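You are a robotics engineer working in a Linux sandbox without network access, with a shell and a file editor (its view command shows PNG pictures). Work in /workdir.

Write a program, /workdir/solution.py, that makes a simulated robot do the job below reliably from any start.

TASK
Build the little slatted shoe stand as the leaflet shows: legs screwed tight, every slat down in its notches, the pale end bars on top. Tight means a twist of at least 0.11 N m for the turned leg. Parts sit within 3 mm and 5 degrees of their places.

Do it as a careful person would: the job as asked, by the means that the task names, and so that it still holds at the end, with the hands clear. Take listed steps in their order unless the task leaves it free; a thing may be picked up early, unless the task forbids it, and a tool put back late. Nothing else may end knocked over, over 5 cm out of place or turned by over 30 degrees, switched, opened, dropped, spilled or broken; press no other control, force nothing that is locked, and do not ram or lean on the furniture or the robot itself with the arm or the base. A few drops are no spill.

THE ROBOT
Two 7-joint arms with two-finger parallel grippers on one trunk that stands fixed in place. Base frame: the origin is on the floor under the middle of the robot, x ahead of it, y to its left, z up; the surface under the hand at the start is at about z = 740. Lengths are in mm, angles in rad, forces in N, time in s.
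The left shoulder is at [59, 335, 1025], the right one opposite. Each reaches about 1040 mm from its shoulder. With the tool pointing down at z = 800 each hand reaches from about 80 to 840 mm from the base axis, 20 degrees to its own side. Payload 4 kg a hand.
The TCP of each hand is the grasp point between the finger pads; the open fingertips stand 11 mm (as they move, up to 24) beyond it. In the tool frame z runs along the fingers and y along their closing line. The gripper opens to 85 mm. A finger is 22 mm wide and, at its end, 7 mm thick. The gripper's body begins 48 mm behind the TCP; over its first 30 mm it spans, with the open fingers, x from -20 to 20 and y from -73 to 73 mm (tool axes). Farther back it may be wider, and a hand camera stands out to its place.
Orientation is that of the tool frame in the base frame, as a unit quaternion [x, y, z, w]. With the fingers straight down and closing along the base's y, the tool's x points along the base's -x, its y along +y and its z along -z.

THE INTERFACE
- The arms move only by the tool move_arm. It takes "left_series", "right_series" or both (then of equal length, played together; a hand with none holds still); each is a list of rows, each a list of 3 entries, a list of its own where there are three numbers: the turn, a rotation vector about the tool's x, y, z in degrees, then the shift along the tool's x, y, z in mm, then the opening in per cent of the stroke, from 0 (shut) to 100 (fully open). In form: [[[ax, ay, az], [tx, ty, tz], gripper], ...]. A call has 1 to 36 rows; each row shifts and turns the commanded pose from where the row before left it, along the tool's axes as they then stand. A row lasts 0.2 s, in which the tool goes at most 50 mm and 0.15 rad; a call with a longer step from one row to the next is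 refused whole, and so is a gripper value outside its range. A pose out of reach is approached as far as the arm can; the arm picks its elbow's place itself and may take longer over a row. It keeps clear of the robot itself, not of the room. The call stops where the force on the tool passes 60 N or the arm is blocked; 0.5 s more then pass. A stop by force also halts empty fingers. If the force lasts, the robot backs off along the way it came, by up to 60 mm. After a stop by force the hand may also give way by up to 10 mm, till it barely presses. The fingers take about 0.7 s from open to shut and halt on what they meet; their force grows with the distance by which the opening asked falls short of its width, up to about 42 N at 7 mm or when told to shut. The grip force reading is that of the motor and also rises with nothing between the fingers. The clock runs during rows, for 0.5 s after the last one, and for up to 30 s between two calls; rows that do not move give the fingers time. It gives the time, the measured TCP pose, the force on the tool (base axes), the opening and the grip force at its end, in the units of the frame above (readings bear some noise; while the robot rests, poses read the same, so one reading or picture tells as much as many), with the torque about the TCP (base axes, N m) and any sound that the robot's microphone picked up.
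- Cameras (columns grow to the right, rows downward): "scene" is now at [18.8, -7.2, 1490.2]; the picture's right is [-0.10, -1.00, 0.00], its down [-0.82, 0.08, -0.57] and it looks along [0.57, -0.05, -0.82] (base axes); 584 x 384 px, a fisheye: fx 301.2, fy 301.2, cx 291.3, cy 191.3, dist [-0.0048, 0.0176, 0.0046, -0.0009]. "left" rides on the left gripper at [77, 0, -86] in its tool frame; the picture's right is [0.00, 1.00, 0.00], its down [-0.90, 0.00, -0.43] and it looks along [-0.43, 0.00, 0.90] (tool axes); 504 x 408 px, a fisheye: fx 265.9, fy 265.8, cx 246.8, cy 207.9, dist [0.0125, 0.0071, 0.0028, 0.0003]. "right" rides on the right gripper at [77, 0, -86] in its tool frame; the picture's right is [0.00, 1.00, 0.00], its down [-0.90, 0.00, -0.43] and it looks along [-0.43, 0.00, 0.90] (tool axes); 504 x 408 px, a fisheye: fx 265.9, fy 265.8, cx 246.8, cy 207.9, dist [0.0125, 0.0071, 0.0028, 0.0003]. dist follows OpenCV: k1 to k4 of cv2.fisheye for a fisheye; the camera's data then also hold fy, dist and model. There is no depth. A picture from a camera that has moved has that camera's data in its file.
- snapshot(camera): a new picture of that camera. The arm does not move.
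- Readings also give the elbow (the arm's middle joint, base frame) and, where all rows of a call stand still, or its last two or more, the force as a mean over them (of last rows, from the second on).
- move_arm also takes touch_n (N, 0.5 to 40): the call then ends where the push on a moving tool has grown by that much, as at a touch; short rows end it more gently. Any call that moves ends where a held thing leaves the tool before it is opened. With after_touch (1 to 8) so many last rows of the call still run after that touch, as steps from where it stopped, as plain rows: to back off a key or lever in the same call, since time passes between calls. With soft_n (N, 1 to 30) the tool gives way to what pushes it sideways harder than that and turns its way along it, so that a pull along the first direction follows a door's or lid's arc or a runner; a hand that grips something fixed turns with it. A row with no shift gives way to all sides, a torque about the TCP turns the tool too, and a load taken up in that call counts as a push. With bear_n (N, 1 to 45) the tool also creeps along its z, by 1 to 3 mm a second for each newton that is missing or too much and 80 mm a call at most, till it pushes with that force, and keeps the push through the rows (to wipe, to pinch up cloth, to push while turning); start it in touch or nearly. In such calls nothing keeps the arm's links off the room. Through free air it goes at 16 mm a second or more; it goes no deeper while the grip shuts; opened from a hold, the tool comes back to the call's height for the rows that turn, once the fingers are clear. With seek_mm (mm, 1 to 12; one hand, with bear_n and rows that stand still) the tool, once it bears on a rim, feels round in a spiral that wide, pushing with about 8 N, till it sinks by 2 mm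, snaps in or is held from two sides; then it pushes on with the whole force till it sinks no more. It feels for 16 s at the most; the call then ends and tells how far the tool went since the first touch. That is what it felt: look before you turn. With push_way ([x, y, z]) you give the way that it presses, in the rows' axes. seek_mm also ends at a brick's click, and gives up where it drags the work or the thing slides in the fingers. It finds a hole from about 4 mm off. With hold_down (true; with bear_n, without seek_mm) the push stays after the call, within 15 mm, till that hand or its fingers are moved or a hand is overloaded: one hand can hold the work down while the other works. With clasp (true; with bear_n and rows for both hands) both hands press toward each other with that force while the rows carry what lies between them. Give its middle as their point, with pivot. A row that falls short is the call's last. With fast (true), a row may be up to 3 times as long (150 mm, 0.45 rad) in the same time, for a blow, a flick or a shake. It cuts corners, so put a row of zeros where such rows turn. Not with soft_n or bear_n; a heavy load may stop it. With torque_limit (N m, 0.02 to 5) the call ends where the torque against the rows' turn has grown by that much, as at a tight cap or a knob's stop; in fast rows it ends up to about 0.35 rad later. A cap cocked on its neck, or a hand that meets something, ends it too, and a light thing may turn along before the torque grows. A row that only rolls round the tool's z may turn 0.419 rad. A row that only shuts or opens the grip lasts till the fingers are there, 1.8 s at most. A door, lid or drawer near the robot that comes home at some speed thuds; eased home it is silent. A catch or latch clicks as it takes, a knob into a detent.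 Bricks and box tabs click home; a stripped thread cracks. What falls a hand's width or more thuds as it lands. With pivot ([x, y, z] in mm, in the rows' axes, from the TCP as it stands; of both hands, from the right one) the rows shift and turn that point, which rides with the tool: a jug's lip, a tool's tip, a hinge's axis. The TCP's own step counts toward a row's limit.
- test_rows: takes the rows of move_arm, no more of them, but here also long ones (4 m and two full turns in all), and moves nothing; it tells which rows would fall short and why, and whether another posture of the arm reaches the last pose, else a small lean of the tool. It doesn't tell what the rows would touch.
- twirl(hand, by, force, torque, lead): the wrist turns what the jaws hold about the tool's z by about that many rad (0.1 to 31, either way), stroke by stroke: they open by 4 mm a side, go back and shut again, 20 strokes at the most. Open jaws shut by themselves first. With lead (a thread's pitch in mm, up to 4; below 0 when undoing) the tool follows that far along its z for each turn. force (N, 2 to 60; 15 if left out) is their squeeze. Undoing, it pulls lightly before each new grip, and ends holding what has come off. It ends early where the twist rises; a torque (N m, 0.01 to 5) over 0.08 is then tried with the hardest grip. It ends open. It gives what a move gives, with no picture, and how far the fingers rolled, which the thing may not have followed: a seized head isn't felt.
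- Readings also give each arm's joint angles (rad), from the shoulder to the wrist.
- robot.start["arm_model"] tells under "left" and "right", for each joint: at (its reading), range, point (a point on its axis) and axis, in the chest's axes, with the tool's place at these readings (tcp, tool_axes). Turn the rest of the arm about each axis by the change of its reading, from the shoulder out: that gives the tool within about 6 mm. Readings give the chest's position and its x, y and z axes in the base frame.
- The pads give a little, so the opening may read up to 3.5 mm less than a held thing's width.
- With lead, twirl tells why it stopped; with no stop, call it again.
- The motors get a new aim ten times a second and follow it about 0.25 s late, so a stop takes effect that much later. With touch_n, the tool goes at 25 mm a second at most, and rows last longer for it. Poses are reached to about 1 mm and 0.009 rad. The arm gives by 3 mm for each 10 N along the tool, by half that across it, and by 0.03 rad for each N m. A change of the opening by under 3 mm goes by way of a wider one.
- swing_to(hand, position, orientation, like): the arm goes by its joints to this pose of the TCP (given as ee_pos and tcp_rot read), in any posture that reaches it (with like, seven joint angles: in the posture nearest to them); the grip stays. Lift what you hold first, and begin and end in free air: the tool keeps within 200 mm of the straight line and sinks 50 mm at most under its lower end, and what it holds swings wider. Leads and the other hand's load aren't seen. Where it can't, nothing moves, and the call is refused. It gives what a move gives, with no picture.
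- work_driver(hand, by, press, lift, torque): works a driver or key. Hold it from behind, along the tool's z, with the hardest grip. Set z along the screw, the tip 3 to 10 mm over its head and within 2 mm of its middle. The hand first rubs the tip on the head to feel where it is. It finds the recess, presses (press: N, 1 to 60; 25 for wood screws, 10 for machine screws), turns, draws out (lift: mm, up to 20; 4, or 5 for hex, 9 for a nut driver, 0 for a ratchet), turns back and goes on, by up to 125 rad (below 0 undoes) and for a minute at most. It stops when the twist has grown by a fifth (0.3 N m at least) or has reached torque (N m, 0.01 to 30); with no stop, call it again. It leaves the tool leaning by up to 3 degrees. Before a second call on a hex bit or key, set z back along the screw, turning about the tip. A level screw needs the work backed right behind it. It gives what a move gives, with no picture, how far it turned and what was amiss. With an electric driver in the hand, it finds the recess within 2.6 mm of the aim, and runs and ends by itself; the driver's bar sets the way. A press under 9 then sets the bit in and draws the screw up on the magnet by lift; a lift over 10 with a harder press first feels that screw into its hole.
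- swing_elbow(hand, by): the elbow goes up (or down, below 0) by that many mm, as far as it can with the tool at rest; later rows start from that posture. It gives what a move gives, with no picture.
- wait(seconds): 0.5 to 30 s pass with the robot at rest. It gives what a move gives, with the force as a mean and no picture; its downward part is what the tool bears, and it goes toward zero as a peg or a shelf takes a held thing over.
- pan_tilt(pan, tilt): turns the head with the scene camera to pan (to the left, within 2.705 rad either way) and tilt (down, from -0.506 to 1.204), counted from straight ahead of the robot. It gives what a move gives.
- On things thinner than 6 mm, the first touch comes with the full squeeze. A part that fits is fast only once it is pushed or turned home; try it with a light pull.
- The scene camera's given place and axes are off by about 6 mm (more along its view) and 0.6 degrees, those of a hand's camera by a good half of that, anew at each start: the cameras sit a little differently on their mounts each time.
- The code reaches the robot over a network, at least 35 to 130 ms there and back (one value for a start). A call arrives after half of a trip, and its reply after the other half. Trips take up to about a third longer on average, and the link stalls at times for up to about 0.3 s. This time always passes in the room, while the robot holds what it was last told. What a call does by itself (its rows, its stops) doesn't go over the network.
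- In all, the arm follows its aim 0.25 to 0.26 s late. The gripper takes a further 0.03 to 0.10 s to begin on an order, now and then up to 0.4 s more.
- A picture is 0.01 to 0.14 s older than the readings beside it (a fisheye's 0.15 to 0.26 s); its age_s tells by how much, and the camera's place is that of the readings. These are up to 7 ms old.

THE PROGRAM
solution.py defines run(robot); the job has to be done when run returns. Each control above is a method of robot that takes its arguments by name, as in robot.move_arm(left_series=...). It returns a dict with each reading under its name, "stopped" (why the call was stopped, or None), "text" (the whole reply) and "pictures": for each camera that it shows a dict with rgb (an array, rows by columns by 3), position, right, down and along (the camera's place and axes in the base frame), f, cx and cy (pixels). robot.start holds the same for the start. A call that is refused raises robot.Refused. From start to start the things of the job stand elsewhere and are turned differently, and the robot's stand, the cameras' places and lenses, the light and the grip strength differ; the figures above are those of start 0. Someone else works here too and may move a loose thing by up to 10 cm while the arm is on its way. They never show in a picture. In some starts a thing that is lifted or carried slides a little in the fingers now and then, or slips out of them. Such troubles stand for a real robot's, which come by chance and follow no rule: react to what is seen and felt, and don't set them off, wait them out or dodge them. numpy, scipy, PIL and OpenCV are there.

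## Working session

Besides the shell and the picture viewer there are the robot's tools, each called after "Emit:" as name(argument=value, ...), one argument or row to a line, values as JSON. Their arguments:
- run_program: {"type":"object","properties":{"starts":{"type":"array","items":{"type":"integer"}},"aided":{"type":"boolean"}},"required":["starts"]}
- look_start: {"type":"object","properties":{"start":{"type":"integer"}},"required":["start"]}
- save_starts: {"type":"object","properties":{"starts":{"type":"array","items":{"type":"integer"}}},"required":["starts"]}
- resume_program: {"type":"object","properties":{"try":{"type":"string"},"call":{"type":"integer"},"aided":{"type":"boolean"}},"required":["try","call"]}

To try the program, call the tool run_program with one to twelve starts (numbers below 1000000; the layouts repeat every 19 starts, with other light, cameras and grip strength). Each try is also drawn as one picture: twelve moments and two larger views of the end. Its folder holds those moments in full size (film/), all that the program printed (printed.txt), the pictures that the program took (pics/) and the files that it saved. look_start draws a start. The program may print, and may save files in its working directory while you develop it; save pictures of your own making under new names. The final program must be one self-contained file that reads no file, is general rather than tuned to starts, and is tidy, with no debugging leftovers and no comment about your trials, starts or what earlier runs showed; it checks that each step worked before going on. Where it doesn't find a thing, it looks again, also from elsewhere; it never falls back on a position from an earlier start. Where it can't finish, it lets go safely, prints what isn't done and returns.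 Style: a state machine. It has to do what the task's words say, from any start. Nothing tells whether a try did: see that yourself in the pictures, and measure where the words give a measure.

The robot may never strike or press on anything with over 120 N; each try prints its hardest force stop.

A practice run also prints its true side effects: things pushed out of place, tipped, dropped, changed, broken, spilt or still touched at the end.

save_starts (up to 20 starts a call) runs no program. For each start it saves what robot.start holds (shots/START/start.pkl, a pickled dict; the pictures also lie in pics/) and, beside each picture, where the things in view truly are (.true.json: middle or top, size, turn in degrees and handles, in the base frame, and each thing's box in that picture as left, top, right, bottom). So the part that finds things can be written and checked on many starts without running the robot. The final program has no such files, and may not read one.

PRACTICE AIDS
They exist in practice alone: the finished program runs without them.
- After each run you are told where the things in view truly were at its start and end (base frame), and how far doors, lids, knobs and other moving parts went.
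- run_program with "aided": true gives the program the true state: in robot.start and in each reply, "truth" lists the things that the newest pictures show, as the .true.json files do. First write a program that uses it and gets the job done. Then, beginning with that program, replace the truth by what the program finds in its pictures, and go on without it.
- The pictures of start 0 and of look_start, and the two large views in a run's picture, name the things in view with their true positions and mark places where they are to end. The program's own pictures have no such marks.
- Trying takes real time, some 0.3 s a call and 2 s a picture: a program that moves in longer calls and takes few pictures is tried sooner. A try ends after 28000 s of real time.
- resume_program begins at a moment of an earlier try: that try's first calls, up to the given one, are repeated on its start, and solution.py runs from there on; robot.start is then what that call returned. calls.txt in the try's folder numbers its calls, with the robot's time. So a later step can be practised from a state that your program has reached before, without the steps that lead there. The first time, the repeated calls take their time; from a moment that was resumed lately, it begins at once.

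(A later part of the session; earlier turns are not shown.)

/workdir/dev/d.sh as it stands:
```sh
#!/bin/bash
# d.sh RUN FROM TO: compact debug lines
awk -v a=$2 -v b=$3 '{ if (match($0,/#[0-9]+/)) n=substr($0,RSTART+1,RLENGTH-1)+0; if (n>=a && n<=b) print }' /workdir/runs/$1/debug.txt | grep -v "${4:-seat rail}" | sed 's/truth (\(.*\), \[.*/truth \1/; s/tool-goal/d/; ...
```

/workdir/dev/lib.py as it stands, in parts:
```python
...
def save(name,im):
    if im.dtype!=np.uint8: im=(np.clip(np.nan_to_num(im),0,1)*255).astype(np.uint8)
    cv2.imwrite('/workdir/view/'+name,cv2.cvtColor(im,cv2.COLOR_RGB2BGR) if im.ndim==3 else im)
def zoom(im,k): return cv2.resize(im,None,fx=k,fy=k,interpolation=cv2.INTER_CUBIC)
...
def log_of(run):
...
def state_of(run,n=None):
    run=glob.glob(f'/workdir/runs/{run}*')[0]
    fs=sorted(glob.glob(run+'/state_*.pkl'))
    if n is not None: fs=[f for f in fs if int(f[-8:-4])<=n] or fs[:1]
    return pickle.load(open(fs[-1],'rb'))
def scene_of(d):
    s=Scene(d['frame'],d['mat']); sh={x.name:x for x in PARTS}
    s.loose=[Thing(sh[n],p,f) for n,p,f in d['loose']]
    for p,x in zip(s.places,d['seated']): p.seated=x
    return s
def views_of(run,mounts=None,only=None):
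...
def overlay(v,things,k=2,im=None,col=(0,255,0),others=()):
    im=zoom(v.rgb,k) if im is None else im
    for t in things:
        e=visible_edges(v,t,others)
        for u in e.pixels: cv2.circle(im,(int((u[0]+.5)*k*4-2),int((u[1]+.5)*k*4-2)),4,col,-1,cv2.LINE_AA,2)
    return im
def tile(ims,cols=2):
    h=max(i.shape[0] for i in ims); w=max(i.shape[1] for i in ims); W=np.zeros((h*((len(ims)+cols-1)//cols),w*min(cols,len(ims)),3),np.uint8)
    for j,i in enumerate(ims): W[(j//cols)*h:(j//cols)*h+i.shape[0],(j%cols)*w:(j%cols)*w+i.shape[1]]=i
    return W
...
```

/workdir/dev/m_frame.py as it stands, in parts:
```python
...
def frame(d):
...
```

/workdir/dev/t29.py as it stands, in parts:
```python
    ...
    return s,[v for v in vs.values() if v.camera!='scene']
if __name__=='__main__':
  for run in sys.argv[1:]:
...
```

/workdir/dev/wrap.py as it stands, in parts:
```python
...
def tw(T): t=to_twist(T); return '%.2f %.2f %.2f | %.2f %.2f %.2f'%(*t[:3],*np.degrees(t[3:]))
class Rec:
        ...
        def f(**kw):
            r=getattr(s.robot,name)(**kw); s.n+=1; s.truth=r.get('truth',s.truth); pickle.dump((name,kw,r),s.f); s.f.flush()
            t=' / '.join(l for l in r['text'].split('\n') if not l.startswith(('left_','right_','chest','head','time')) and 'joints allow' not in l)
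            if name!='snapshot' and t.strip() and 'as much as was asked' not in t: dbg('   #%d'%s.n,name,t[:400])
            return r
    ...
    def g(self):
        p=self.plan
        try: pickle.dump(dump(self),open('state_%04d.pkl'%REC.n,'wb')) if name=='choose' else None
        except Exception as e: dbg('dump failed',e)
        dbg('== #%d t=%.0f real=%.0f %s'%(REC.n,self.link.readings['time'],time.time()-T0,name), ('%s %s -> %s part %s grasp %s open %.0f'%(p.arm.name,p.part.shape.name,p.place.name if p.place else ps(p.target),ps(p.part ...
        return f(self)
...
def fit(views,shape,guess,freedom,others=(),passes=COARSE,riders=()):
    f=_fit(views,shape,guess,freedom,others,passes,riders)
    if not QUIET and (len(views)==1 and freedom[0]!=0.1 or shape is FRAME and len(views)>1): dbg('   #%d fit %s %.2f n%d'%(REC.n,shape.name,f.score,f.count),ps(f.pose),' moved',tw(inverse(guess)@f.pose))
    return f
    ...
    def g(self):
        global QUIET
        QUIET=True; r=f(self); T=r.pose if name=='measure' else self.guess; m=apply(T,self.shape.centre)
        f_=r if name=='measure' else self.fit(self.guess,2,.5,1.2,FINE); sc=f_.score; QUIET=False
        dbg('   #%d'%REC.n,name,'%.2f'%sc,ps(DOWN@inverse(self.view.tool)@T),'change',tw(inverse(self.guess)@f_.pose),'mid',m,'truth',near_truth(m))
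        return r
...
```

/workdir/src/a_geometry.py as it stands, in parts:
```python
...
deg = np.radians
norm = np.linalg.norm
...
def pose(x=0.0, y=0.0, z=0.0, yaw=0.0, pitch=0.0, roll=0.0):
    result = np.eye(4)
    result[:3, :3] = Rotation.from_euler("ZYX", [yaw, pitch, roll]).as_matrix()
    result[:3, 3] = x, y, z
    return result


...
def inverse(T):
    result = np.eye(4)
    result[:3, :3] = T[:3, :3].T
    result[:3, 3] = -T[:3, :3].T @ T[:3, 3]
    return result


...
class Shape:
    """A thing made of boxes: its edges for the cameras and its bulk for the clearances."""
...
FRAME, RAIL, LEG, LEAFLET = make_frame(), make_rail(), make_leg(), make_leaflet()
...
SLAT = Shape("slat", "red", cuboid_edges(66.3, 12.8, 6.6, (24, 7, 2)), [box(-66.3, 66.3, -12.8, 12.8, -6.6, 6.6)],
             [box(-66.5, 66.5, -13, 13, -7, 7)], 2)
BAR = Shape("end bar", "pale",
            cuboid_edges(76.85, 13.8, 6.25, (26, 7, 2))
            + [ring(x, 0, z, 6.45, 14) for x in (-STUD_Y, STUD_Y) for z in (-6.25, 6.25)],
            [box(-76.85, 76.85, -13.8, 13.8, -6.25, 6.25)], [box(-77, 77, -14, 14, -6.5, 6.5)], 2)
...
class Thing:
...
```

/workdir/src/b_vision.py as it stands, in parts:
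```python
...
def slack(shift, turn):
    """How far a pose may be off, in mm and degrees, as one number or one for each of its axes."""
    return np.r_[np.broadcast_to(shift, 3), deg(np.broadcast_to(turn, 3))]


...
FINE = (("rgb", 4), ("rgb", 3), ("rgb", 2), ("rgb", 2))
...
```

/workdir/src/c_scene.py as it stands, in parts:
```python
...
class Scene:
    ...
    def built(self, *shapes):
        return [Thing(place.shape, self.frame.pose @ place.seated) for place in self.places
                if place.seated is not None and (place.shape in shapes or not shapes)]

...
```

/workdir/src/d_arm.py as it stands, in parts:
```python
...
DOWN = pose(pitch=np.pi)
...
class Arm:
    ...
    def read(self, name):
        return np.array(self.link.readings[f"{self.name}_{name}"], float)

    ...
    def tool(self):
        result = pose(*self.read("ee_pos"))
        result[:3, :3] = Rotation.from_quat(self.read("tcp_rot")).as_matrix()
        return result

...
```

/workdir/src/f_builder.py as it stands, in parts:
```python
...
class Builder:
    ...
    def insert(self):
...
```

View /workdir/runs/027_start185/film.png

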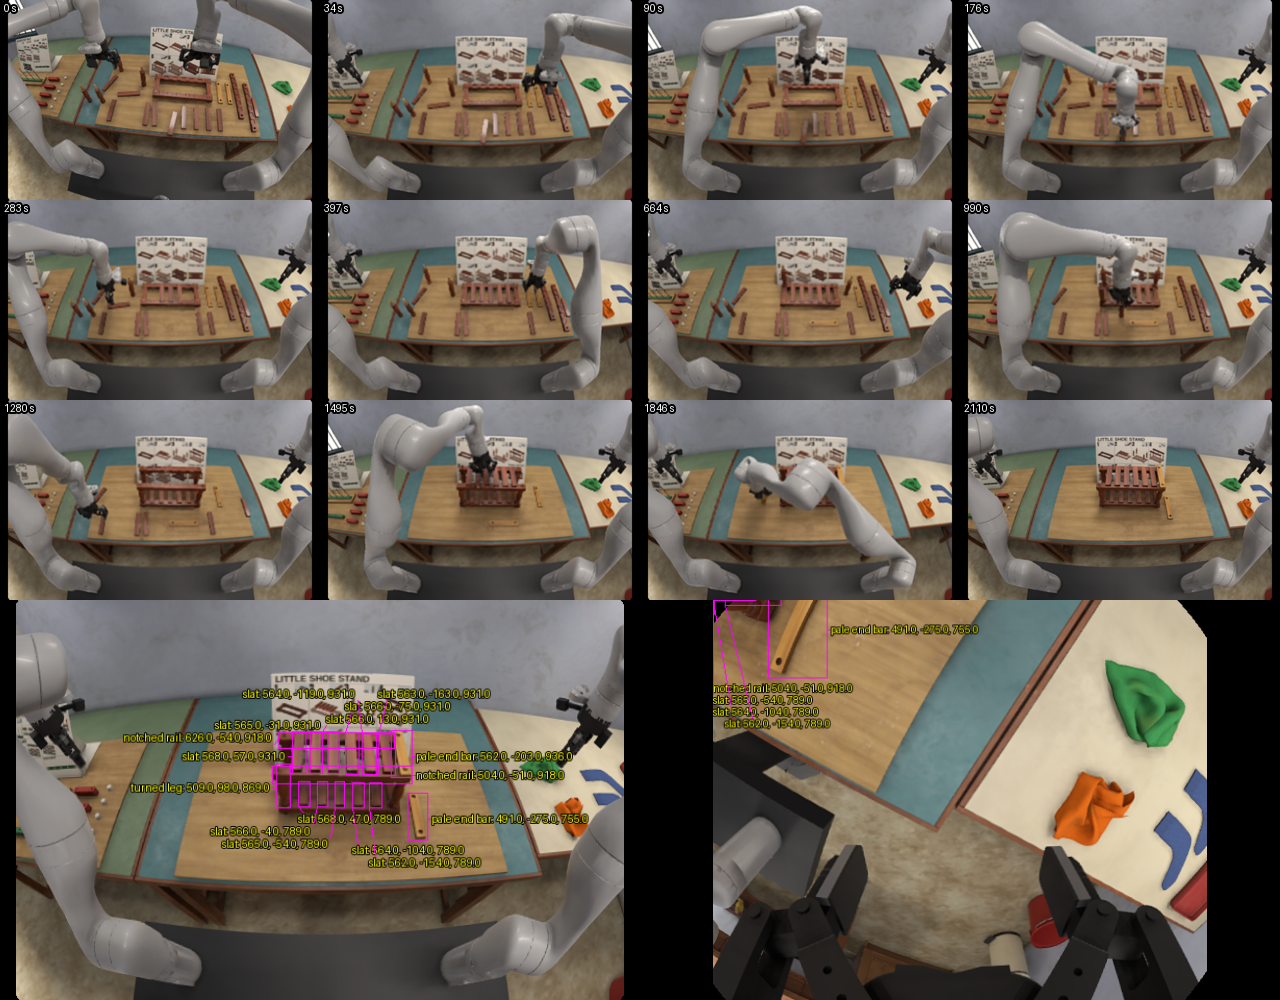

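```bash
cd /workdir; bash dev/d.sh 027_start185 519 600 | cut -c1-175 | head -90; python - <<'E'
import sys; sys.path.insert(0,'dev')
from lib import *
log=log_of('027_start185')
for k in range(400,850):
    r=log[k][2]
    if log[k][0]=='snapshot' and k%1==0:
        T=[(t['centre'][:2],t['yaw']) for t in r.get('truth') or [] if 'rail' in t['name']]
        if T and T!=globals().get('last') and len(T)==2: print(k,sorted(T)); last=T
E
```

```text
 #521 fit slat 1.00 n73 574.5 380.5 756 | 155.4 -0.9 -0.5 moved -0.03 1.66 0.01 | -0.54 -0.90 -0.21
 #521 fit slat 0.99 n73 574.4 380.4 756 | 155.4 -0 -0 moved 0.06 0.06 0.00 | -0.00 -0.00 -0.00
 #521 fit slat 0.82 n73 574.2 381.1 756 | 155.5 -0 -0 moved 0.42 -0.53 0.00 | 0.00 -0.00 0.13
== #521 t=1475 real=1527 grasp 
 #524 feel False d [0.09 0.24 0.4 ] rot [-0.06 0.25 -0.09] F [0.2 0.5 1.1] T [-0.01 0.02 0.03] z 781.4 stretch 513 q7 50/20
== #526 t=1485 real=1532 measure 
 #527 measure 0.96 -11.3 0.2 -25.6 | -0.7 -0.3 0 change 0.57 0.20 -0.01 | -0.00 -0.05 -0.69 mid [574.19 380.79 786.29] truth [575, 381, 786], -115
== #527 t=1485 real=1533 insert 
 #529 as_before 0.73 -11.3 0 -25.6 | -0 -0.3 0 change 0.16 0.05 -0.16 | -0.00 -0.71 -0.16 mid [565.44 -31.67 944.01] truth [566, -32, 944], -92
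 #529 fit frame 0.79 n212 565.2 -53.2 787 | 88.5 -0.1 -0 moved -0.14 -0.46 0.00 | 0.00 0.00 0.02
 #529 fit rail 0.86 n33 503.9 -52.4 918.3 | -91.5 0.1 -0 moved 0.10 -0.37 0.30 | -0.01 -0.01 -0.13
 #529 fit rail 0.94 n86 625.4 -55.4 918.5 | 88.5 -0.1 0 moved 0.04 -0.10 0.55 | 0.03 -0.03 -0.03
 #531 feel True d [-0.53 -0.63 5.71] rot [ 0.29 -0.15 -0.06] F [0.2 0. 0.7] T [-0.01 0.07 0.03] z 960.4 stretch 617 q7 -13/-39
 #533 feel True d [-0.19 -0.55 5.58] rot [0. 0.04 0.15] F [ 0.1 -1. 0.6] T [0. 0.02 0.04] z 956.8 stretch 660 q7 -22/-45
== #533 t=1503 real=1553 verify 
 #537 fit frame 0.91 n309 564.8 -53 787 | 88.5 -0.1 -0 moved 0.18 0.35 0.00 | 0.00 0.00 0.01
 #537 fit slat 0.93 n64 564.1 -31.4 929.7 | 178.6 -0.2 -0 moved 0.96 -0.22 -1.29 | -0.00 -0.20 0.02
 seat upper slat 4 True 1.27 0.24 -1.29 | 0.08 -0.20 0.03
>> #537 upper slat 4 is in
== #537 t=1507 real=1556 inspect 
 #546 fit frame 0.74 n1989 564.8 -53.3 787 | 88.5 -0.1 0 moved -0.29 0.00 0.00 | 0.01 0.00 -0.05
== #546 t=1532 real=1574 choose 
== #546 t=1532 real=1575 look right end bar -> end bar 1 part 570.1 -353.1 755.5 | -0.1 0 -0 grasp 0 -0 23 | 180 -0 0 open 50
 #548 fit end bar 0.88 n105 569.8 -353.3 755.7 | -0.3 0.1 0 moved -0.30 -0.27 0.16 | 0.00 0.10 -0.15
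 #548 fit end bar 0.88 n105 569.8 -353.3 755.5 | -0.3 0 -0 moved -0.03 -0.00 0.00 | -0.00 0.00 0.00
== #548 t=1543 real=1581 grasp 
 #551 feel False d [-0.38 0.23 -0.3 ] rot [ 0.11 0. -0.26] F [ 0.2 -0.4 -0.8] T [-0.01 0.03 0.02] z 778.2 stretch 512 q7 11/-8
== #553 t=1553 real=1586 measure 
 #554 measure 0.76 -0.3 -0.2 -22.7 | 179.7 0.4 -0 change 0.04 0.25 0.28 | -0.00 0.26 -0.29 mid [ 570.32 -353.25 786.08] truth [572, -353, 786], 0
== #554 t=1553 real=1587 insert 
 #556 as_before 0.91 -0.3 0 -22.7 | 180 0.4 -0 change 0.29 -0.14 0.49 | -0.00 0.08 -0.11 mid [ 560.61 -203.21 963.18] truth [562, -203, 963], -2
 #556 fit frame 0.90 n54 564.9 -51 787 | 88.6 -0.1 0 moved 2.32 -0.02 0.00 | -0.00 0.00 0.10
 #556 fit rail 0.88 n12 503.7 -50.3 918 | -91.3 0.1 0 moved 0.18 -0.29 0.03 | 0.01 0.00 -0.03
 #556 fit rail 0.77 n40 625.2 -54 918 | 88.5 -0.1 0 moved -0.86 -0.05 0.06 | 0.01 -0.02 -0.06
 #560 feel True d [-0.02 -1.69 20.82] rot [-0.25 0.08 -0.02] F [ 0.2 -3. 1.5] T [-0.1 0.01 0.02] z 972.8 stretch 575 q7 -11/-27
 #561 feel False d [ 0.18 -2.09 6.52] rot [-0.02 0.19 -0.02] F [-3.3 -4.9 12.1] T [-0.06 0.16 0.02] z 958.5 stretch 568 q7 -11/-26
== #561 t=1568 real=1605 verify 
 #565 fit frame 0.76 n174 564.9 -50.7 787 | 88.6 -0.1 0 moved 0.28 -0.01 0.00 | 0.00 -0.00 -0.02
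 #565 fit end bar 0.89 n81 561.7 -202.7 936.8 | 178.4 0.3 -0.2 moved -0.53 1.82 1.56 | -0.09 0.32 -0.14
 seat end bar 1 True -0.53 1.82 1.56 | -0.09 0.32 -0.14
>> #565 end bar 1 is in
== #565 t=1573 real=1611 choose 
== #565 t=1573 real=1611 look left end bar -> end bar 2 part 389.9 -122.5 755.5 | 89.7 0 -0 grasp -0 0 23 | 0 -0 0 open 50
 #568 fit end bar 0.95 n105 391 -122.7 755.6 | 89.6 0 0.1 moved -0.23 -1.10 0.13 | 0.06 0.03 -0.06
 #568 fit end bar 0.95 n105 391 -122.7 755.5 | 89.6 -0 -0 moved 0.01 -0.01 0.00 | -0.00 -0.00 0.00
== #568 t=1584 real=1617 grasp 
 #571 feel False d [ 0.79 -0.02 -0. ] rot [0. 0.16 0.08] F [0.7 0.2 0. ] T [-0.01 -0.02 -0.02] z 778.5 stretch 569 q7 51/27
== #573 t=1594 real=1624 measure 
 #574 measure 0.90 0 0.6 -22.7 | -0.4 -0.5 0 change -0.06 0.56 0.49 | -0.00 -0.31 -0.42 mid [ 390.78 -122.93 785.99] truth [391, -124, 786], 89
== #574 t=1594 real=1625 insert 
 #576 as_before 0.90 0 0 -22.7 | -0 -0.5 0 change -0.73 -0.03 0.23 | 0.00 -0.14 -0.48 mid [568.41 99.45 963.49] truth [569, 99, 963], 179
 #576 fit frame 0.56 n184 564.2 -49.5 787 | 88.5 -0.1 0 moved 1.15 0.78 -0.00 | 0.00 -0.00 -0.08
 #576 fit rail 0.73 n18 503.1 -48.4 918 | -91.4 0.1 -0 moved -0.24 -0.17 -0.04 | -0.01 0.01 0.02
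 #576 fit rail 0.61 n68 624.7 -51.7 918 | 88.6 -0.1 0.1 moved 0.02 -0.21 0.00 | 0.08 -0.00 0.08
 #581 as_before 0.95 0 0 -22.7 | -0 -0.5 0 change -1.44 0.18 0.31 | -0.00 -0.36 -0.45 mid [567.95 100.35 963.59] truth [569, 100, 963], 178
== #581 t=1606 real=1637 measure 
 #584 measure 0.93 -0.2 0.4 -22.3 | -0.4 -0.8 0 change -0.17 0.38 0.41 | -0.00 -0.29 -0.45 mid [ 390.06 -122.85 785.9 ] truth [391, -124, 785], 90
== #584 t=1612 real=1643 insert 
 #586 as_before 0.97 -0.2 0 -22.3 | -0 -0.8 0 change -0.86 -0.38 -0.20 | -0.00 0.03 -0.38 mid [569.12 99.34 964.2 ] truth [570, 100, 963], 178
 #586 fit frame 0.57 n192 564.7 -48.9 787 | 88.5 -0.1 0 moved 0.65 -0.56 -0.00 | 0.00 -0.00 0.02
 #586 fit rail 0.65 n19 503.8 -47.7 917.9 | -91.3 0.1 -0 moved -0.29 -0.07 -0.07 | -0.00 0.01 0.04
 #586 fit rail 0.86 n65 625.4 -51.1 918 | 88.6 -0.1 -0 moved -0.00 -0.12 -0.00 | -0.03 0.00 0.05
 #591 as_before 0.97 -0.2 0 -22.3 | -0 -0.8 0 change -0.50 -0.30 -0.12 | -0.00 0.04 -0.42 mid [568.32 100.44 963.3 ] truth [569, 101, 963], 179
 #591 fit frame 0.61 n114 564.5 -48.7 787 | 88.4 -0.1 0 moved 0.23 0.20 0.00 | -0.00 -0.00 -0.07
 #591 fit rail 0.65 n16 503.6 -47.6 918 | -91.4 0.1 -0 moved -0.09 -0.08 -0.00 | -0.01 0.00 0.02
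 #591 fit rail 0.62 n68 625.1 -51.1 918 | 88.5 -0.1 -0.2 moved -0.19 0.04 0.05 | -0.18 -0.00 -0.05
 #596 as_before 0.98 -0.2 -0 -22.3 | -0 -0.8 0 change -0.75 -0.06 -0.03 | 0.00 -0.05 -0.37 mid [567.92 101.64 963.5 ] truth [569, 102, 963], 178
 #596 fit frame 0.87 n118 564.4 -48.9 787 | 88.6 -0.1 0 moved -0.23 0.09 0.00 | 0.00 -0.00 0.13
 #596 fit rail 0.85 n14 503.6 -48.1 918 | -91.3 0.1 -0 moved 0.02 0.06 -0.01 | -0.02 0.00 0.01
 #596 fit rail 0.81 n66 625.1 -51.2 918 | 88.6 -0.1 -0 moved -0.00 -0.09 0.00 | -0.06 0.00 0.00
403 [([492.0, -482.0], 0.0), ([625.0, -55.0], 89.0)]
405 [([502.0, -53.0], -91.0), ([625.0, -55.0], 89.0)]
408 [([492.0, -482.0], 0.0), ([625.0, -55.0], 89.0)]
410 [([503.0, -52.0], -91.0), ([625.0, -55.0], 89.0)]
417 [([505.0, -53.0], -91.0), ([625.0, -55.0], 89.0)]
445 [([505.0, -54.0], -91.0), ([625.0, -56.0], 89.0)]
482 [([505.0, -52.0], -91.0), ([626.0, -56.0], 89.0)]
500 [([505.0, -54.0], -91.0), ([626.0, -56.0], 89.0)]
518 [([505.0, -52.0], -91.0), ([626.0, -55.0], 89.0)]
767 [([504.0, -51.0], -91.0), ([625.0, -55.0], 89.0)]
776 [([504.0, -51.0], -91.0), ([625.0, -54.0], 89.0)]
810 [([504.0, -51.0], -91.0), ([626.0, -54.0], 89.0)]Traceback (most recent call last):
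  File "<stdin>", line 5, in <module>
IndexError: list index out of range
```

```bash
cd /workdir/dev; cat > t51.py <<'E'
from t29 import *
run='027_start185'
d=state_of(run,546); s=scene_of(d); ims=[]
vs=views_of(run,d['mounts'],{556,596})[0]
for k,held,T in ((556,pose(-.3,0,-22.7,np.pi,deg(.4)),pose(564.9,-51,787,deg(88.6))),(596,pose(-.2,0,-22.3,0,deg(-.8)),pose(564.4,-48.9,787,deg(88.6)))):
    v=vs[k]; part=Thing(BAR,v.tool@DOWN@held); im=zoom(v.rgb,2)
    for F,col in ((d['frame'],(0,255,0)),(T,(0,128,255))):
        s.frame.pose=F
        mem=[s.frame,*s.built(LEG,RAIL)]
        for m in mem:
            overlay(v,[m],2,im,col,[part,*s.built(SLAT,BAR),*[x for x in mem if x is not m]])
    ims.append(im[:620,100:900])
save('m.png',tile(ims,2))
E
python t51.py
```

```text
(no output)
```

View /workdir/view/m.png

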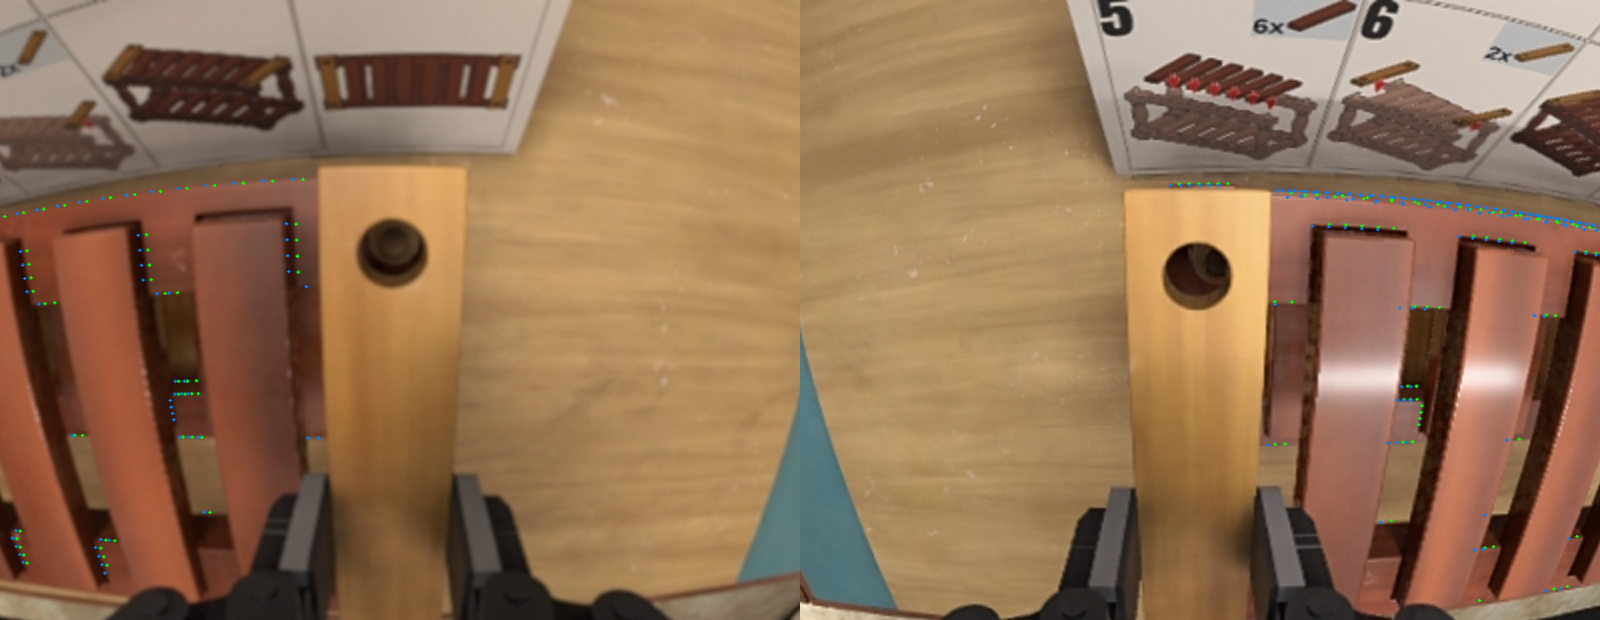

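```bash
cd /workdir/dev; cat > t51.py <<'E'
from t29 import *
run='027_start185'
d=state_of(run,546); s=scene_of(d); ims=[]
vs=views_of(run,d['mounts'],{556,596})[0]
for p in s.places:
    if p.seated is not None: print(p.name,tw(inverse(p.pose)@p.seated))
for k,held,box_ in ((556,pose(-.3,0,-22.7,np.pi,deg(.4)),(90,160,110,220)),(596,pose(-.2,0,-22.3,0,deg(-.8)),(90,160,280,390))):
    v=vs[k]; part=Thing(BAR,v.tool@DOWN@held); K=7; im=zoom(np.clip(v.rgb*1.4,0,255).astype(np.uint8),K)
    mem=[s.frame,*s.built(LEG,RAIL)]
    for m in mem: overlay(v,[m],K,im,(0,255,0),[part,*s.built(SLAT,BAR),*[x for x in mem if x is not m]])
    for m in s.built(SLAT)[5:]: overlay(v,[m],K,im,(0,200,255),[part,*mem])
    ims.append(im[box_[0]*K:box_[1]*K,box_[2]*K:box_[3]*K])
save('m.png',tile(ims,2))
E
python t51.py
```

```text
lower slat 1 -0.71 1.14 0.00 | 0.00 0.00 0.01
lower slat 2 0.02 0.15 0.00 | 0.00 0.00 -0.18
lower slat 3 -1.04 0.52 0.00 | 0.00 0.00 0.15
lower slat 4 0.41 1.04 0.00 | 0.00 0.00 -0.12
lower slat 5 0.36 0.42 0.00 | 0.00 0.00 0.28
leg 1 0.00 0.00 0.00 | 0.00 0.00 0.00
leg 2 0.00 0.00 0.00 | 0.00 0.00 0.00
leg 3 0.00 0.00 0.00 | 0.00 0.00 0.00
leg 4 0.00 0.00 0.00 | 0.00 0.00 0.00
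rail 1 0.48 -0.93 0.00 | 0.00 0.00 0.09
rail 2 -0.45 -0.33 0.00 | 0.00 0.00 -0.02
upper slat 1 -0.17 0.40 0.00 | 0.00 0.00 -0.07
upper slat 2 -0.50 0.22 0.00 | 0.00 0.00 0.11
upper slat 3 -1.13 -0.34 0.00 | 0.00 0.00 -0.05
upper slat 4 0.48 -0.78 0.00 | 0.00 0.00 -0.40
upper slat 5 0.14 -0.06 0.00 | 0.00 0.00 0.31
upper slat 6 -0.01 -0.31 0.00 | 0.00 0.00 0.45
```

View /workdir/view/m.png

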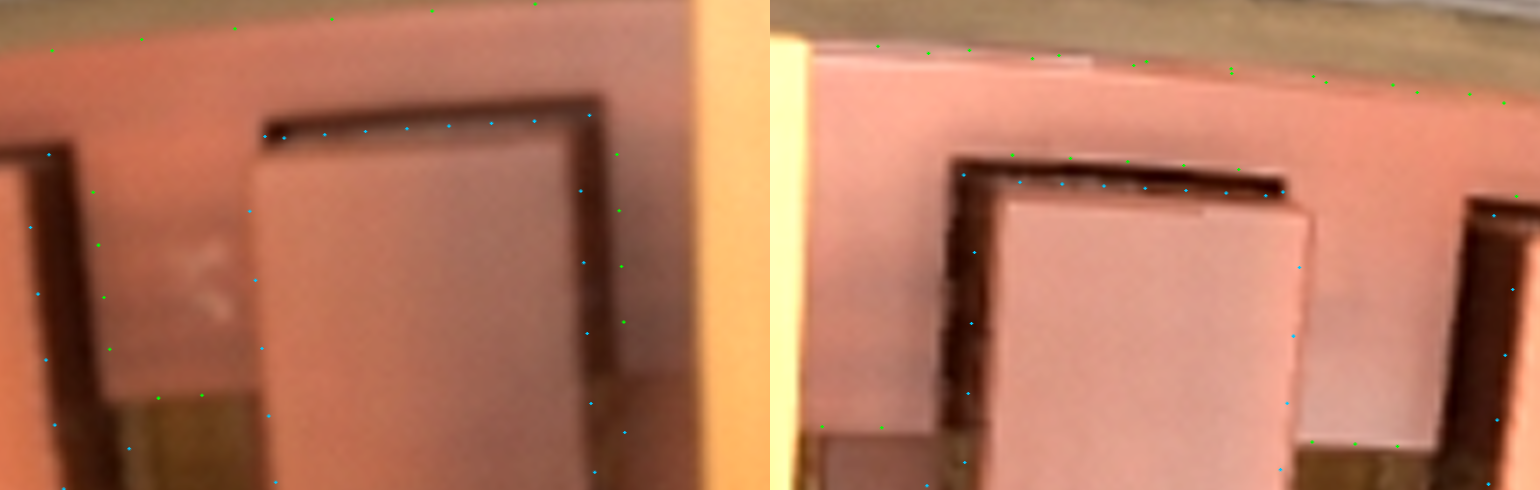

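```bash
cd /workdir/dev; cat > t52.py <<'E'
from t29 import *
def variant(s,v,part,start,kind):
    P=[p for p in s.places if p.seated is not None]
    s.frame.pose=start
    if kind=='A': riders=[Thing(p.shape,p.seated) for p in P if p.shape in (LEG,RAIL)]; others=[part,*s.built(SLAT,BAR),*s.loose]
    if kind=='B': riders=[Thing(p.shape,p.seated) for p in P]; others=[part,*s.loose]
    if kind=='C':
        blank={sh:Shape('x','red',[np.zeros((0,6))],sh.boxes,sh.bulk) for sh in (SLAT,BAR)}
        riders=[Thing(blank.get(p.shape,p.shape),p.seated) for p in P]; others=[part,*s.loose]
    if kind=='D':
        blank={sh:Shape('x','red',[np.zeros((0,6))],sh.boxes,sh.bulk) for sh in (SLAT,BAR)}
        riders=[Thing(blank[SLAT] if p.name.startswith('lower') else p.shape,p.seated) for p in P]; others=[part,*s.loose]
    return fit([v],FRAME,start,slack((3,3,.01),(.01,.01,1)),others,FINE,riders)
for run in sys.argv[1:]:
    txt=open('/workdir/runs/%s/debug.txt'%run).read(); done=set()
    for m in re.finditer(r'look \w+ end bar -> (end bar \d)(?:.*\n){1,14}?   #(\d+) as_before \S+ (\S+) (\S+) (\S+) \| (\S+) (\S+) (\S+)',txt):
        if m.group(1) in done: continue
        done.add(m.group(1)); k=int(m.group(2)); d=state_of(run,k); s=scene_of(d); s.loose=[]
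        v=views_of(run,d['mounts'],{k})[0][k]; g=list(map(float,m.groups()[2:]))
        part=Thing(BAR,v.tool@DOWN@pose(*g[:3],*deg(g[3:]))); out=[]
        for kind in 'ABC':
            r=[variant(s,v,part,d['frame']@pose(x,y),kind) for x,y in ((0,0),(2,1),(-2,-1),(4,0),(-4,0))]
            out.append(kind+' '+' '.join('%4.1f'%(inverse(d['frame'])@f.pose)[0,3] for f in r)+' (%.2f n%3d)'%(r[0].score,r[0].count))
        print(run[4:].ljust(8),k,' | '.join(out),flush=True)
E
export OMP_NUM_THREADS=1; (timeout 550 python t52.py $(ls ../runs | grep -E "^027") > /tmp/a.txt 2>&1 &  timeout 550 python t52.py $(ls ../runs | grep -E "^025|^024") > /tmp/b.txt 2>&1; wait); cat /tmp/a.txt /tmp/b.txt
```

```text
start181 551 A  1.8  0.9 -2.8  0.9 -6.5 (0.86 n104) | B  0.6  0.6  0.6  0.6  0.6 (0.77 n422) | C  1.0  1.0  1.0  1.0 -6.0 (0.86 n116)
start181 570 A -0.0 -1.7 -2.1 -1.6 -1.6 (0.86 n 57) | B -1.9 -2.0 -1.9  4.0 -1.9 (0.75 n362) | C -2.0 -2.0 -2.1  4.7 -2.1 (0.93 n 55)
start182 694 A  1.0  0.5 -2.0  0.5 -4.0 (0.94 n 58) | B -0.2 -0.1 -0.2 -0.1 -0.2 (0.72 n329) | C  0.6  0.6  0.6  0.6  0.6 (0.91 n 66)
start182 711 A  1.0  2.3 -1.9  2.4 -4.0 (0.65 n 82) | B -3.0 -0.8 -3.6  6.5 -3.7 (0.67 n392) | C -1.9  2.1 -2.0  4.5 -4.0 (0.74 n 76)
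start183 512 A  0.6  0.4 -2.0  0.5 -7.0 (0.87 n 88) | B  0.4  0.4  0.4  0.4  0.4 (0.80 n395) | C  0.6  0.6  0.6  0.6 -6.9 (0.86 n 93)
start183 529 A -0.7 -0.4 -1.0  3.7 -3.7 (0.67 n179) | B -1.2 -1.2 -1.2 -0.8 -1.2 (0.77 n541) | C -0.9 -0.9 -0.9  3.7 -3.9 (0.69 n200)
start184 609 A  1.3  0.7 -3.5  0.6 -4.5 (0.91 n105) | B  0.8  0.8  0.8  0.8 -4.5 (0.82 n473) | C  0.7  0.7  0.7  0.7 -4.4 (0.86 n125)
start184 658 A  2.0 -1.8 -1.8  4.0 -1.9 (0.50 n 71) | B -1.9 -1.9 -1.9  4.2 -1.9 (0.79 n395) | C -1.8  1.9 -1.8  2.5 -2.0 (0.85 n 86)
start185 556 A  2.3  1.4 -2.1  1.5 -2.4 (0.90 n 54) | B  0.4  0.4  0.4  0.4 -2.3 (0.65 n370) | C  1.7  1.7  1.7  1.7 -2.1 (0.83 n 70)
start185 576 A  1.2  5.8 -2.6  5.7 -2.5 (0.56 n184) | B -3.5 -0.5 -3.5  3.3 -3.5 (0.81 n513) | C -2.5  2.0 -2.5  5.5 -2.6 (0.87 n185)
start186 541 A  0.3  0.2 -2.0  0.2 -5.1 (0.92 n 86) | B -0.0 -0.0 -0.0 -0.0 -0.0 (0.80 n352) | C  0.3  0.3  0.3  0.3  0.3 (0.92 n 79)
start186 559 A -1.0 -1.5 -1.7  6.3 -1.5 (0.91 n 85) | B -1.6 -1.6 -1.6  4.4 -1.6 (0.71 n414) | C -1.7  1.8 -1.7  6.3 -1.7 (0.93 n113)
start187 577 A  0.5  0.4  1.3  0.2 -6.2 (0.92 n 66) | B  0.3  0.3  0.3  0.3  0.3 (0.87 n326) | C  0.5  0.5  0.5  0.5 -6.2 (0.92 n 62)
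start187 594 A -0.7 -1.2 -0.8  5.9 -1.0 (0.98 n 60) | B -1.2 -1.2 -1.2  0.9 -1.2 (0.86 n360) | C -1.1 -1.1 -0.9  6.0 -1.2 (0.98 n 64)
start188 535 A  1.2  1.0 -3.3  1.0 -6.8 (0.93 n 64) | B  0.8  0.8  0.8  0.8 -3.4 (0.84 n391) | C  1.0  1.0  1.0  1.0 -6.8 (0.93 n 81)
start188 553 A  1.4  1.3 -2.2  4.4 -3.6 (0.58 n160) | B -2.8  0.1 -2.7  5.7 -2.8 (0.70 n438) | C  1.2  1.4 -3.4  4.4 -3.7 (0.62 n147)
start140 412 A -0.1 -0.2 -1.9 -0.3 -5.0 (0.87 n 71) | B -0.2 -0.2 -0.4 -0.1 -0.6 (0.74 n339) | C -0.1 -0.1 -0.1 -0.1 -0.2 (0.88 n 71)
start140 429 A -1.2  0.2 -0.4  5.5 -0.5 (0.99 n 50) | B -1.4 -1.4 -1.4  0.8 -1.4 (0.77 n350) | C -0.7 -0.6 -0.7  5.5 -0.7 (0.93 n 60)
start36  551 A -0.5  2.0 -0.5  4.7 -0.5 (0.95 n104) | B -0.4 -0.4 -0.4 -0.3 -0.4 (0.80 n420) | C -0.6  2.0 -0.7  2.1 -0.7 (0.95 n110)
start36  569 A -0.0  2.0  1.9  1.7 -6.2 (0.75 n 53) | B  1.5  1.5  1.5  1.5 -4.4 (0.67 n412) | C  1.9  2.0  1.9  2.0 -5.9 (0.79 n 78)
start39  445 A  0.1  0.6 -1.9  0.5 -6.0 (0.93 n 81) | B  0.3  0.3  0.3  0.3  0.3 (0.82 n396) | C  0.8  0.9  0.8  0.9 -6.1 (0.95 n104)
start39  462 A -2.3  2.4 -2.0  3.2 -1.9 (0.94 n 69) | B -2.0 -1.9 -2.0  3.8 -2.0 (0.83 n335) | C -2.0  2.4 -2.0  3.2 -2.0 (0.93 n 69)
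start79  436 A  1.5  1.6  1.9  1.4 -6.5 (0.82 n 47) | B  0.9  0.9  0.8  0.9 -3.5 (0.71 n337) | C  1.5  1.6  1.6  1.6 -6.5 (0.90 n 75)
start79  455 A -0.0 -0.1 -1.9  6.0 -2.4 (0.84 n 47) | B -1.7 -1.7 -1.7  3.9 -1.7 (0.71 n391) | C -1.9 -1.8 -1.9  5.8 -1.9 (0.87 n 69)
start129 499 A  0.1  1.8 -3.0  1.8 -6.4 (0.70 n135) | B  1.7  1.7  1.7  1.7 -3.6 (0.77 n471) | C  1.8  1.8  1.8  1.8 -6.5 (0.85 n163)
start129 516 A -1.4  2.0 -1.4  6.7 -1.5 (0.96 n 74) | B -0.4 -0.5 -0.4  5.3 -0.4 (0.85 n409) | C -1.4 -1.4 -1.4  6.5 -1.5 (0.96 n 78)
start130 547 A  1.1  0.5 -3.9  0.5 -5.8 (0.94 n 80) | B  0.7  0.7  0.6  0.7 -2.6 (0.83 n350) | C  0.8  0.8  0.8  0.8 -6.2 (0.94 n 93)
start130 564 A  0.5  2.1 -1.1  3.5 -2.2 (0.82 n 56) | B -0.6 -0.6 -0.6 -0.5 -0.7 (0.89 n361) | C  0.5  0.5 -1.1  0.6 -2.4 (0.82 n 61)
start180 454 A  0.7  0.8 -3.5  0.8 -3.8 (0.92 n 88) | B  0.8  0.8  0.8  0.8 -4.8 (0.84 n379) | C  0.9  0.9  0.9  1.0 -3.8 (0.93 n 98)
start180 504 A -1.2  1.9 -1.5  2.5 -1.5 (0.85 n 58) | B -2.0 -1.6 -2.0  5.2 -2.1 (0.75 n373) | C -1.3  1.9 -1.6  1.9 -1.8 (0.77 n 76)
start182 527 A  0.4  0.3 -2.0  0.3 -3.9 (0.95 n 62) | B  0.2  0.2  0.2  0.2  0.2 (0.86 n348) | C  0.4  0.4  0.4  0.5 -3.9 (0.96 n 62)
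start183 625 A  0.7  0.8  0.7  0.6 -2.2 (0.76 n166) | B  1.5  1.9  0.9  2.0 -2.1 (0.53 n457) | C  0.7  0.7  0.8  0.8  0.7 (0.78 n172)
start183 642 A -0.7 -0.8 -0.7  3.1 -4.4 (0.71 n204) | B -0.8 -0.6 -0.8  3.2 -3.5 (0.56 n554) | C -0.7 -0.7 -0.7  3.1 -4.4 (0.73 n209)
start24  581 A -0.1  1.1  2.4  1.1 -7.7 (0.71 n 93) | B  1.3  1.3  1.3  1.3 -4.2 (0.68 n430) | C  1.4  1.4  1.4  1.5 -5.7 (0.86 n103)
start24  598 A -2.0  3.2 -2.2  3.3 -1.7 (0.75 n 74) | B -1.2 -1.2 -1.2  3.3 -1.2 (0.73 n365) | C -2.2  3.2 -2.3  3.3 -2.3 (0.87 n 73)
start35  546 A  2.1  0.6 -2.7  0.5 -2.7 (0.90 n 74) | B  0.8  0.8  0.8  0.8  0.6 (0.72 n360) | C  1.3  1.4  1.2  1.5 -2.7 (0.80 n 81)
start35  563 A  0.4  3.6 -4.2  5.1 -3.3 (0.59 n 77) | B -3.0  2.3 -3.0  4.7 -3.0 (0.81 n415) | C -3.3  3.5 -2.9  4.5 -3.3 (0.91 n 77)
```

```bash
cd /workdir/dev; cat > t53.py <<'E'
from t29 import *
def variant(s,vs,part,start,kind):
    P=[p for p in s.places if p.seated is not None]
    s.frame.pose=start
    if kind=='A': riders=[Thing(p.shape,p.seated) for p in P if p.shape in (LEG,RAIL)]; others=[*part,*s.built(SLAT,BAR),*s.loose]
    if kind=='B': riders=[Thing(p.shape,p.seated) for p in P]; others=[*part,*s.loose]
    if kind=='D': riders=[Thing(p.shape,p.seated) for p in P if not p.name.startswith('lower')]; others=[*part,*s.built(SLAT)[:5],*s.loose]
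    return fit(vs,FRAME,start,slack((3,3,.01),(.01,.01,1)),others,FINE,riders)
def report(tag,s,vs,part,F,kinds='AD'):
    out=[]
    for kind in kinds:
        r=[variant(s,vs,part,F@pose(x,y),kind) for x,y in ((0,0),(2,1),(-2,-1),(4.5,0),(-4.5,0))]
        out.append(kind+' '+' '.join('%4.1f/%2.0f'%((inverse(F)@f.pose)[0,3],100*f.score) for f in r))
    print(tag,' | '.join(out),flush=True)
if __name__=='__main__':
  mode=sys.argv[1]
  for run in sys.argv[2:]:
    txt=open('/workdir/runs/%s/debug.txt'%run).read()
    if mode=='slat':
      for m in list(re.finditer(r'look \w+ slat -> (upper slat \d)(?:.*\n){1,14}?   #(\d+) as_before \S+ (\S+) (\S+) (\S+) \| (\S+) (\S+) (\S+)',txt))[-3:]:
        k=int(m.group(2)); d=state_of(run,k); s=scene_of(d); s.loose=[]
        v=views_of(run,d['mounts'],{k})[0][k]; g=list(map(float,m.groups()[2:]))
        report('%s %d %s'%(run[9:],k,m.group(1)[-1]),s,[v],[Thing(SLAT,v.tool@DOWN@pose(*g[:3],*deg(g[3:])))],d['frame'])
    else:
      for m in re.finditer(r'== #(\d+) \S+ \S+ (inspect|survey)',txt):
        a=int(m.group(1)); d=state_of(run,a+(12 if m.group(2)=='inspect' else 0)); s=scene_of(d); s.loose=[]
        if len(s.built(SLAT))<9: continue
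        vs=list(views_of(run,d['mounts'],set(range(a+1,a+(12 if m.group(2)=='inspect' else 28))))[0].values())[:12]
        vs=sorted(vs,key=lambda v:norm(v.eye-s.frame.middle))[:4]
        report('%s %d %s'%(run[9:],a,m.group(2)[0]),s,vs,[],d['frame'])
E
export OMP_NUM_THREADS=1; (timeout 570 python t53.py slat $(ls ../runs | grep -E "^027") > /tmp/a.txt 2>&1 &  timeout 570 python t53.py multi 027_start185 027_start188 027_start182 027_start184 > /tmp/b.txt 2>&1; wait); cat /tmp/a.txt /tmp/b.txt
```

```text
181 488 5 A -0.2/81 -0.1/82 -0.3/81  2.7/55 -0.2/80 | D -0.3/76 -0.3/76 -0.3/78  2.7/43 -0.3/78
181 506 4 A  0.4/80  0.6/82  0.4/77  0.6/85 -2.0/55 | D  0.7/66  0.7/67  0.7/67  0.8/66 -2.8/35
181 524 3 A  0.8/93  1.0/86  0.8/93  1.3/85 -6.3/54 | D  1.6/77  1.6/77  1.4/78  1.6/78 -5.6/41
182 580 6 A  0.2/79  0.3/77  0.2/77  0.3/75  0.1/77 | D -0.1/80 -0.1/80 -0.2/80  4.3/39 -0.2/80
182 631 5 A  0.2/85  0.4/83  0.2/89  3.9/60  0.2/86 | D  0.2/76  0.2/76  0.1/77  4.3/41 -0.1/76
182 649 3 A  0.1/80 -0.1/81 -0.2/88  3.5/56 -0.2/86 | D -0.1/60  0.3/65 -0.5/59  3.0/35 -4.1/39
183 449 1 A  0.5/82  0.5/82  0.4/83  0.5/82 -0.4/63 | D  0.7/81  0.7/82  0.7/81  0.8/81 -2.0/43
183 467 2 A  0.9/82  0.8/85  0.8/82  3.5/59 -2.6/59 | D  0.6/81  0.6/82  0.6/81  0.8/81 -4.1/34
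183 485 3 A -0.5/86 -0.3/85 -0.6/89  1.8/64 -0.5/90 | D -0.4/73 -0.3/72 -0.4/73  4.2/33 -2.4/45
184 511 6 A -1.2/80 -1.1/79 -1.3/78  2.3/47 -1.3/80 | D -1.7/71 -1.7/73 -1.7/74  4.2/35 -1.7/74
184 529 4 A  0.4/71  0.4/74 -0.2/70  0.4/71 -0.3/68 | D -1.0/51 -0.3/58 -1.1/50  5.5/31 -1.2/50
184 547 5 A  0.0/74  0.3/67 -0.4/76  4.1/45 -3.5/59 | D -1.3/56 -1.2/55 -1.3/56  4.9/26 -1.3/56
185 492 5 A -0.5/84 -0.4/82 -0.6/87  2.7/56 -0.5/86 | D -0.6/80 -0.6/79 -0.6/81  2.9/41 -0.6/82
185 510 3 A -0.1/76  0.3/75 -0.3/77  0.4/71 -0.4/74 | D  0.2/65  0.3/65  0.1/65  0.7/64 -4.9/38
185 529 4 A -0.1/79  0.1/80 -0.4/81  0.2/75 -0.4/76 | D -0.6/63 -0.1/62 -0.9/65  3.7/36 -1.1/64
186 478 4 A  0.0/85  0.0/87 -0.0/85  0.0/85 -0.0/82 | D  0.3/74  0.4/73  0.2/74  0.7/68 -0.1/73
186 496 3 A  0.2/79  0.2/81 -0.1/81  0.2/78 -0.3/81 | D  0.0/68  0.1/67 -0.0/68  0.5/62 -0.8/55
186 514 2 A -0.1/83 -0.1/81 -0.5/78 -0.1/78 -0.5/77 | D -0.6/71 -0.6/69 -0.6/70  0.8/57 -0.6/71
187 514 5 A -0.2/80  0.2/81 -0.3/80  2.8/55 -0.4/80 | D -0.4/73 -0.3/72 -0.5/73  3.1/44 -0.6/74
187 532 4 A  0.2/84  0.5/85  0.1/83  0.5/86 -4.9/56 | D  0.5/74  0.5/73  0.5/73  0.7/69 -2.6/40
187 550 3 A  0.2/85  0.5/83  0.2/83  2.5/64 -0.3/66 | D  0.7/69  0.8/67  0.6/69  1.8/56 -5.6/34
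188 472 5 A -0.5/81 -0.4/82 -0.6/85  2.6/55 -0.6/86 | D -0.7/81 -0.7/81 -0.8/84  2.9/42 -0.8/85
188 490 4 A -0.4/70  0.1/68 -0.6/69  1.0/63 -0.7/64 | D -0.8/56  0.7/51 -1.0/58  5.1/31 -1.1/56
188 508 3 A -0.1/73 -0.0/73 -0.8/82 -0.0/62 -0.9/81 | D  0.4/55  0.4/55  0.3/54  1.0/52 -4.7/27
185 537 i A  0.3/70  0.3/68  0.1/72  0.3/67  0.1/70 | D  0.1/74  0.1/74  0.1/74  0.2/73  0.0/74
185 656 s A -2.0/77  1.0/56 -2.0/77  1.8/52 -2.1/78 | D -1.9/65 -1.3/60 -2.0/66  3.4/33 -2.1/66
185 810 s A -2.1/61  0.6/48 -2.2/62  5.1/38 -2.4/63 | D -2.4/58  0.7/38 -2.5/59  4.5/28 -2.6/59
185 835 i A -1.1/70 -1.0/69 -1.1/73 -0.7/66 -1.2/71 | D -0.8/71 -0.7/70 -0.8/71  0.9/54 -0.8/71
188 516 i A  0.1/74  0.3/75 -0.0/73  0.3/72 -0.1/71 | D  0.0/78  0.1/77  0.0/77  0.2/77 -0.2/76
188 570 s A -0.9/76 -0.9/75 -1.0/76  4.1/48 -1.0/74 | D -0.7/72 -0.7/72 -0.7/71  3.9/33 -1.0/69
188 613 i A -0.2/72 -0.1/71 -0.3/71 -0.1/69 -0.3/69 | D -0.4/77 -0.4/77 -0.4/77 -0.1/72 -0.5/77
182 595 s A  0.1/77  0.2/76  0.1/76  0.3/75 -0.0/74 | D  0.3/74  0.3/74  0.3/74  0.4/74 -1.6/44
182 657 s A -0.3/66 -0.3/66 -0.4/67  3.3/41 -0.4/65 | D -0.1/62 -0.1/62 -0.1/62  3.4/34 -0.5/60
182 724 i A -1.4/67 -1.3/67 -1.7/69 -0.8/62 -1.7/69 | D -1.1/65 -0.9/64 -1.1/65  1.2/46 -1.3/65
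184 555 i A -0.0/75  0.1/75 -0.2/75  0.1/71 -0.2/72 | D  0.0/75  0.0/74 -0.0/75  0.2/73 -0.3/73
184 573 s A  0.0/83  0.1/83 -0.1/82  0.2/81 -0.3/81 | D  0.1/78  0.1/78  0.1/78  0.4/75 -3.3/37
184 623 s A -0.5/84 -0.5/83 -0.7/84  3.8/55 -0.9/83 | D -0.6/78 -0.6/78 -0.6/78  4.0/37 -0.9/75
184 665 i A  0.0/72  0.1/71 -0.4/71  0.1/69 -0.4/68 | D -0.1/73 -0.1/73 -0.2/73  0.2/70 -0.3/72
```

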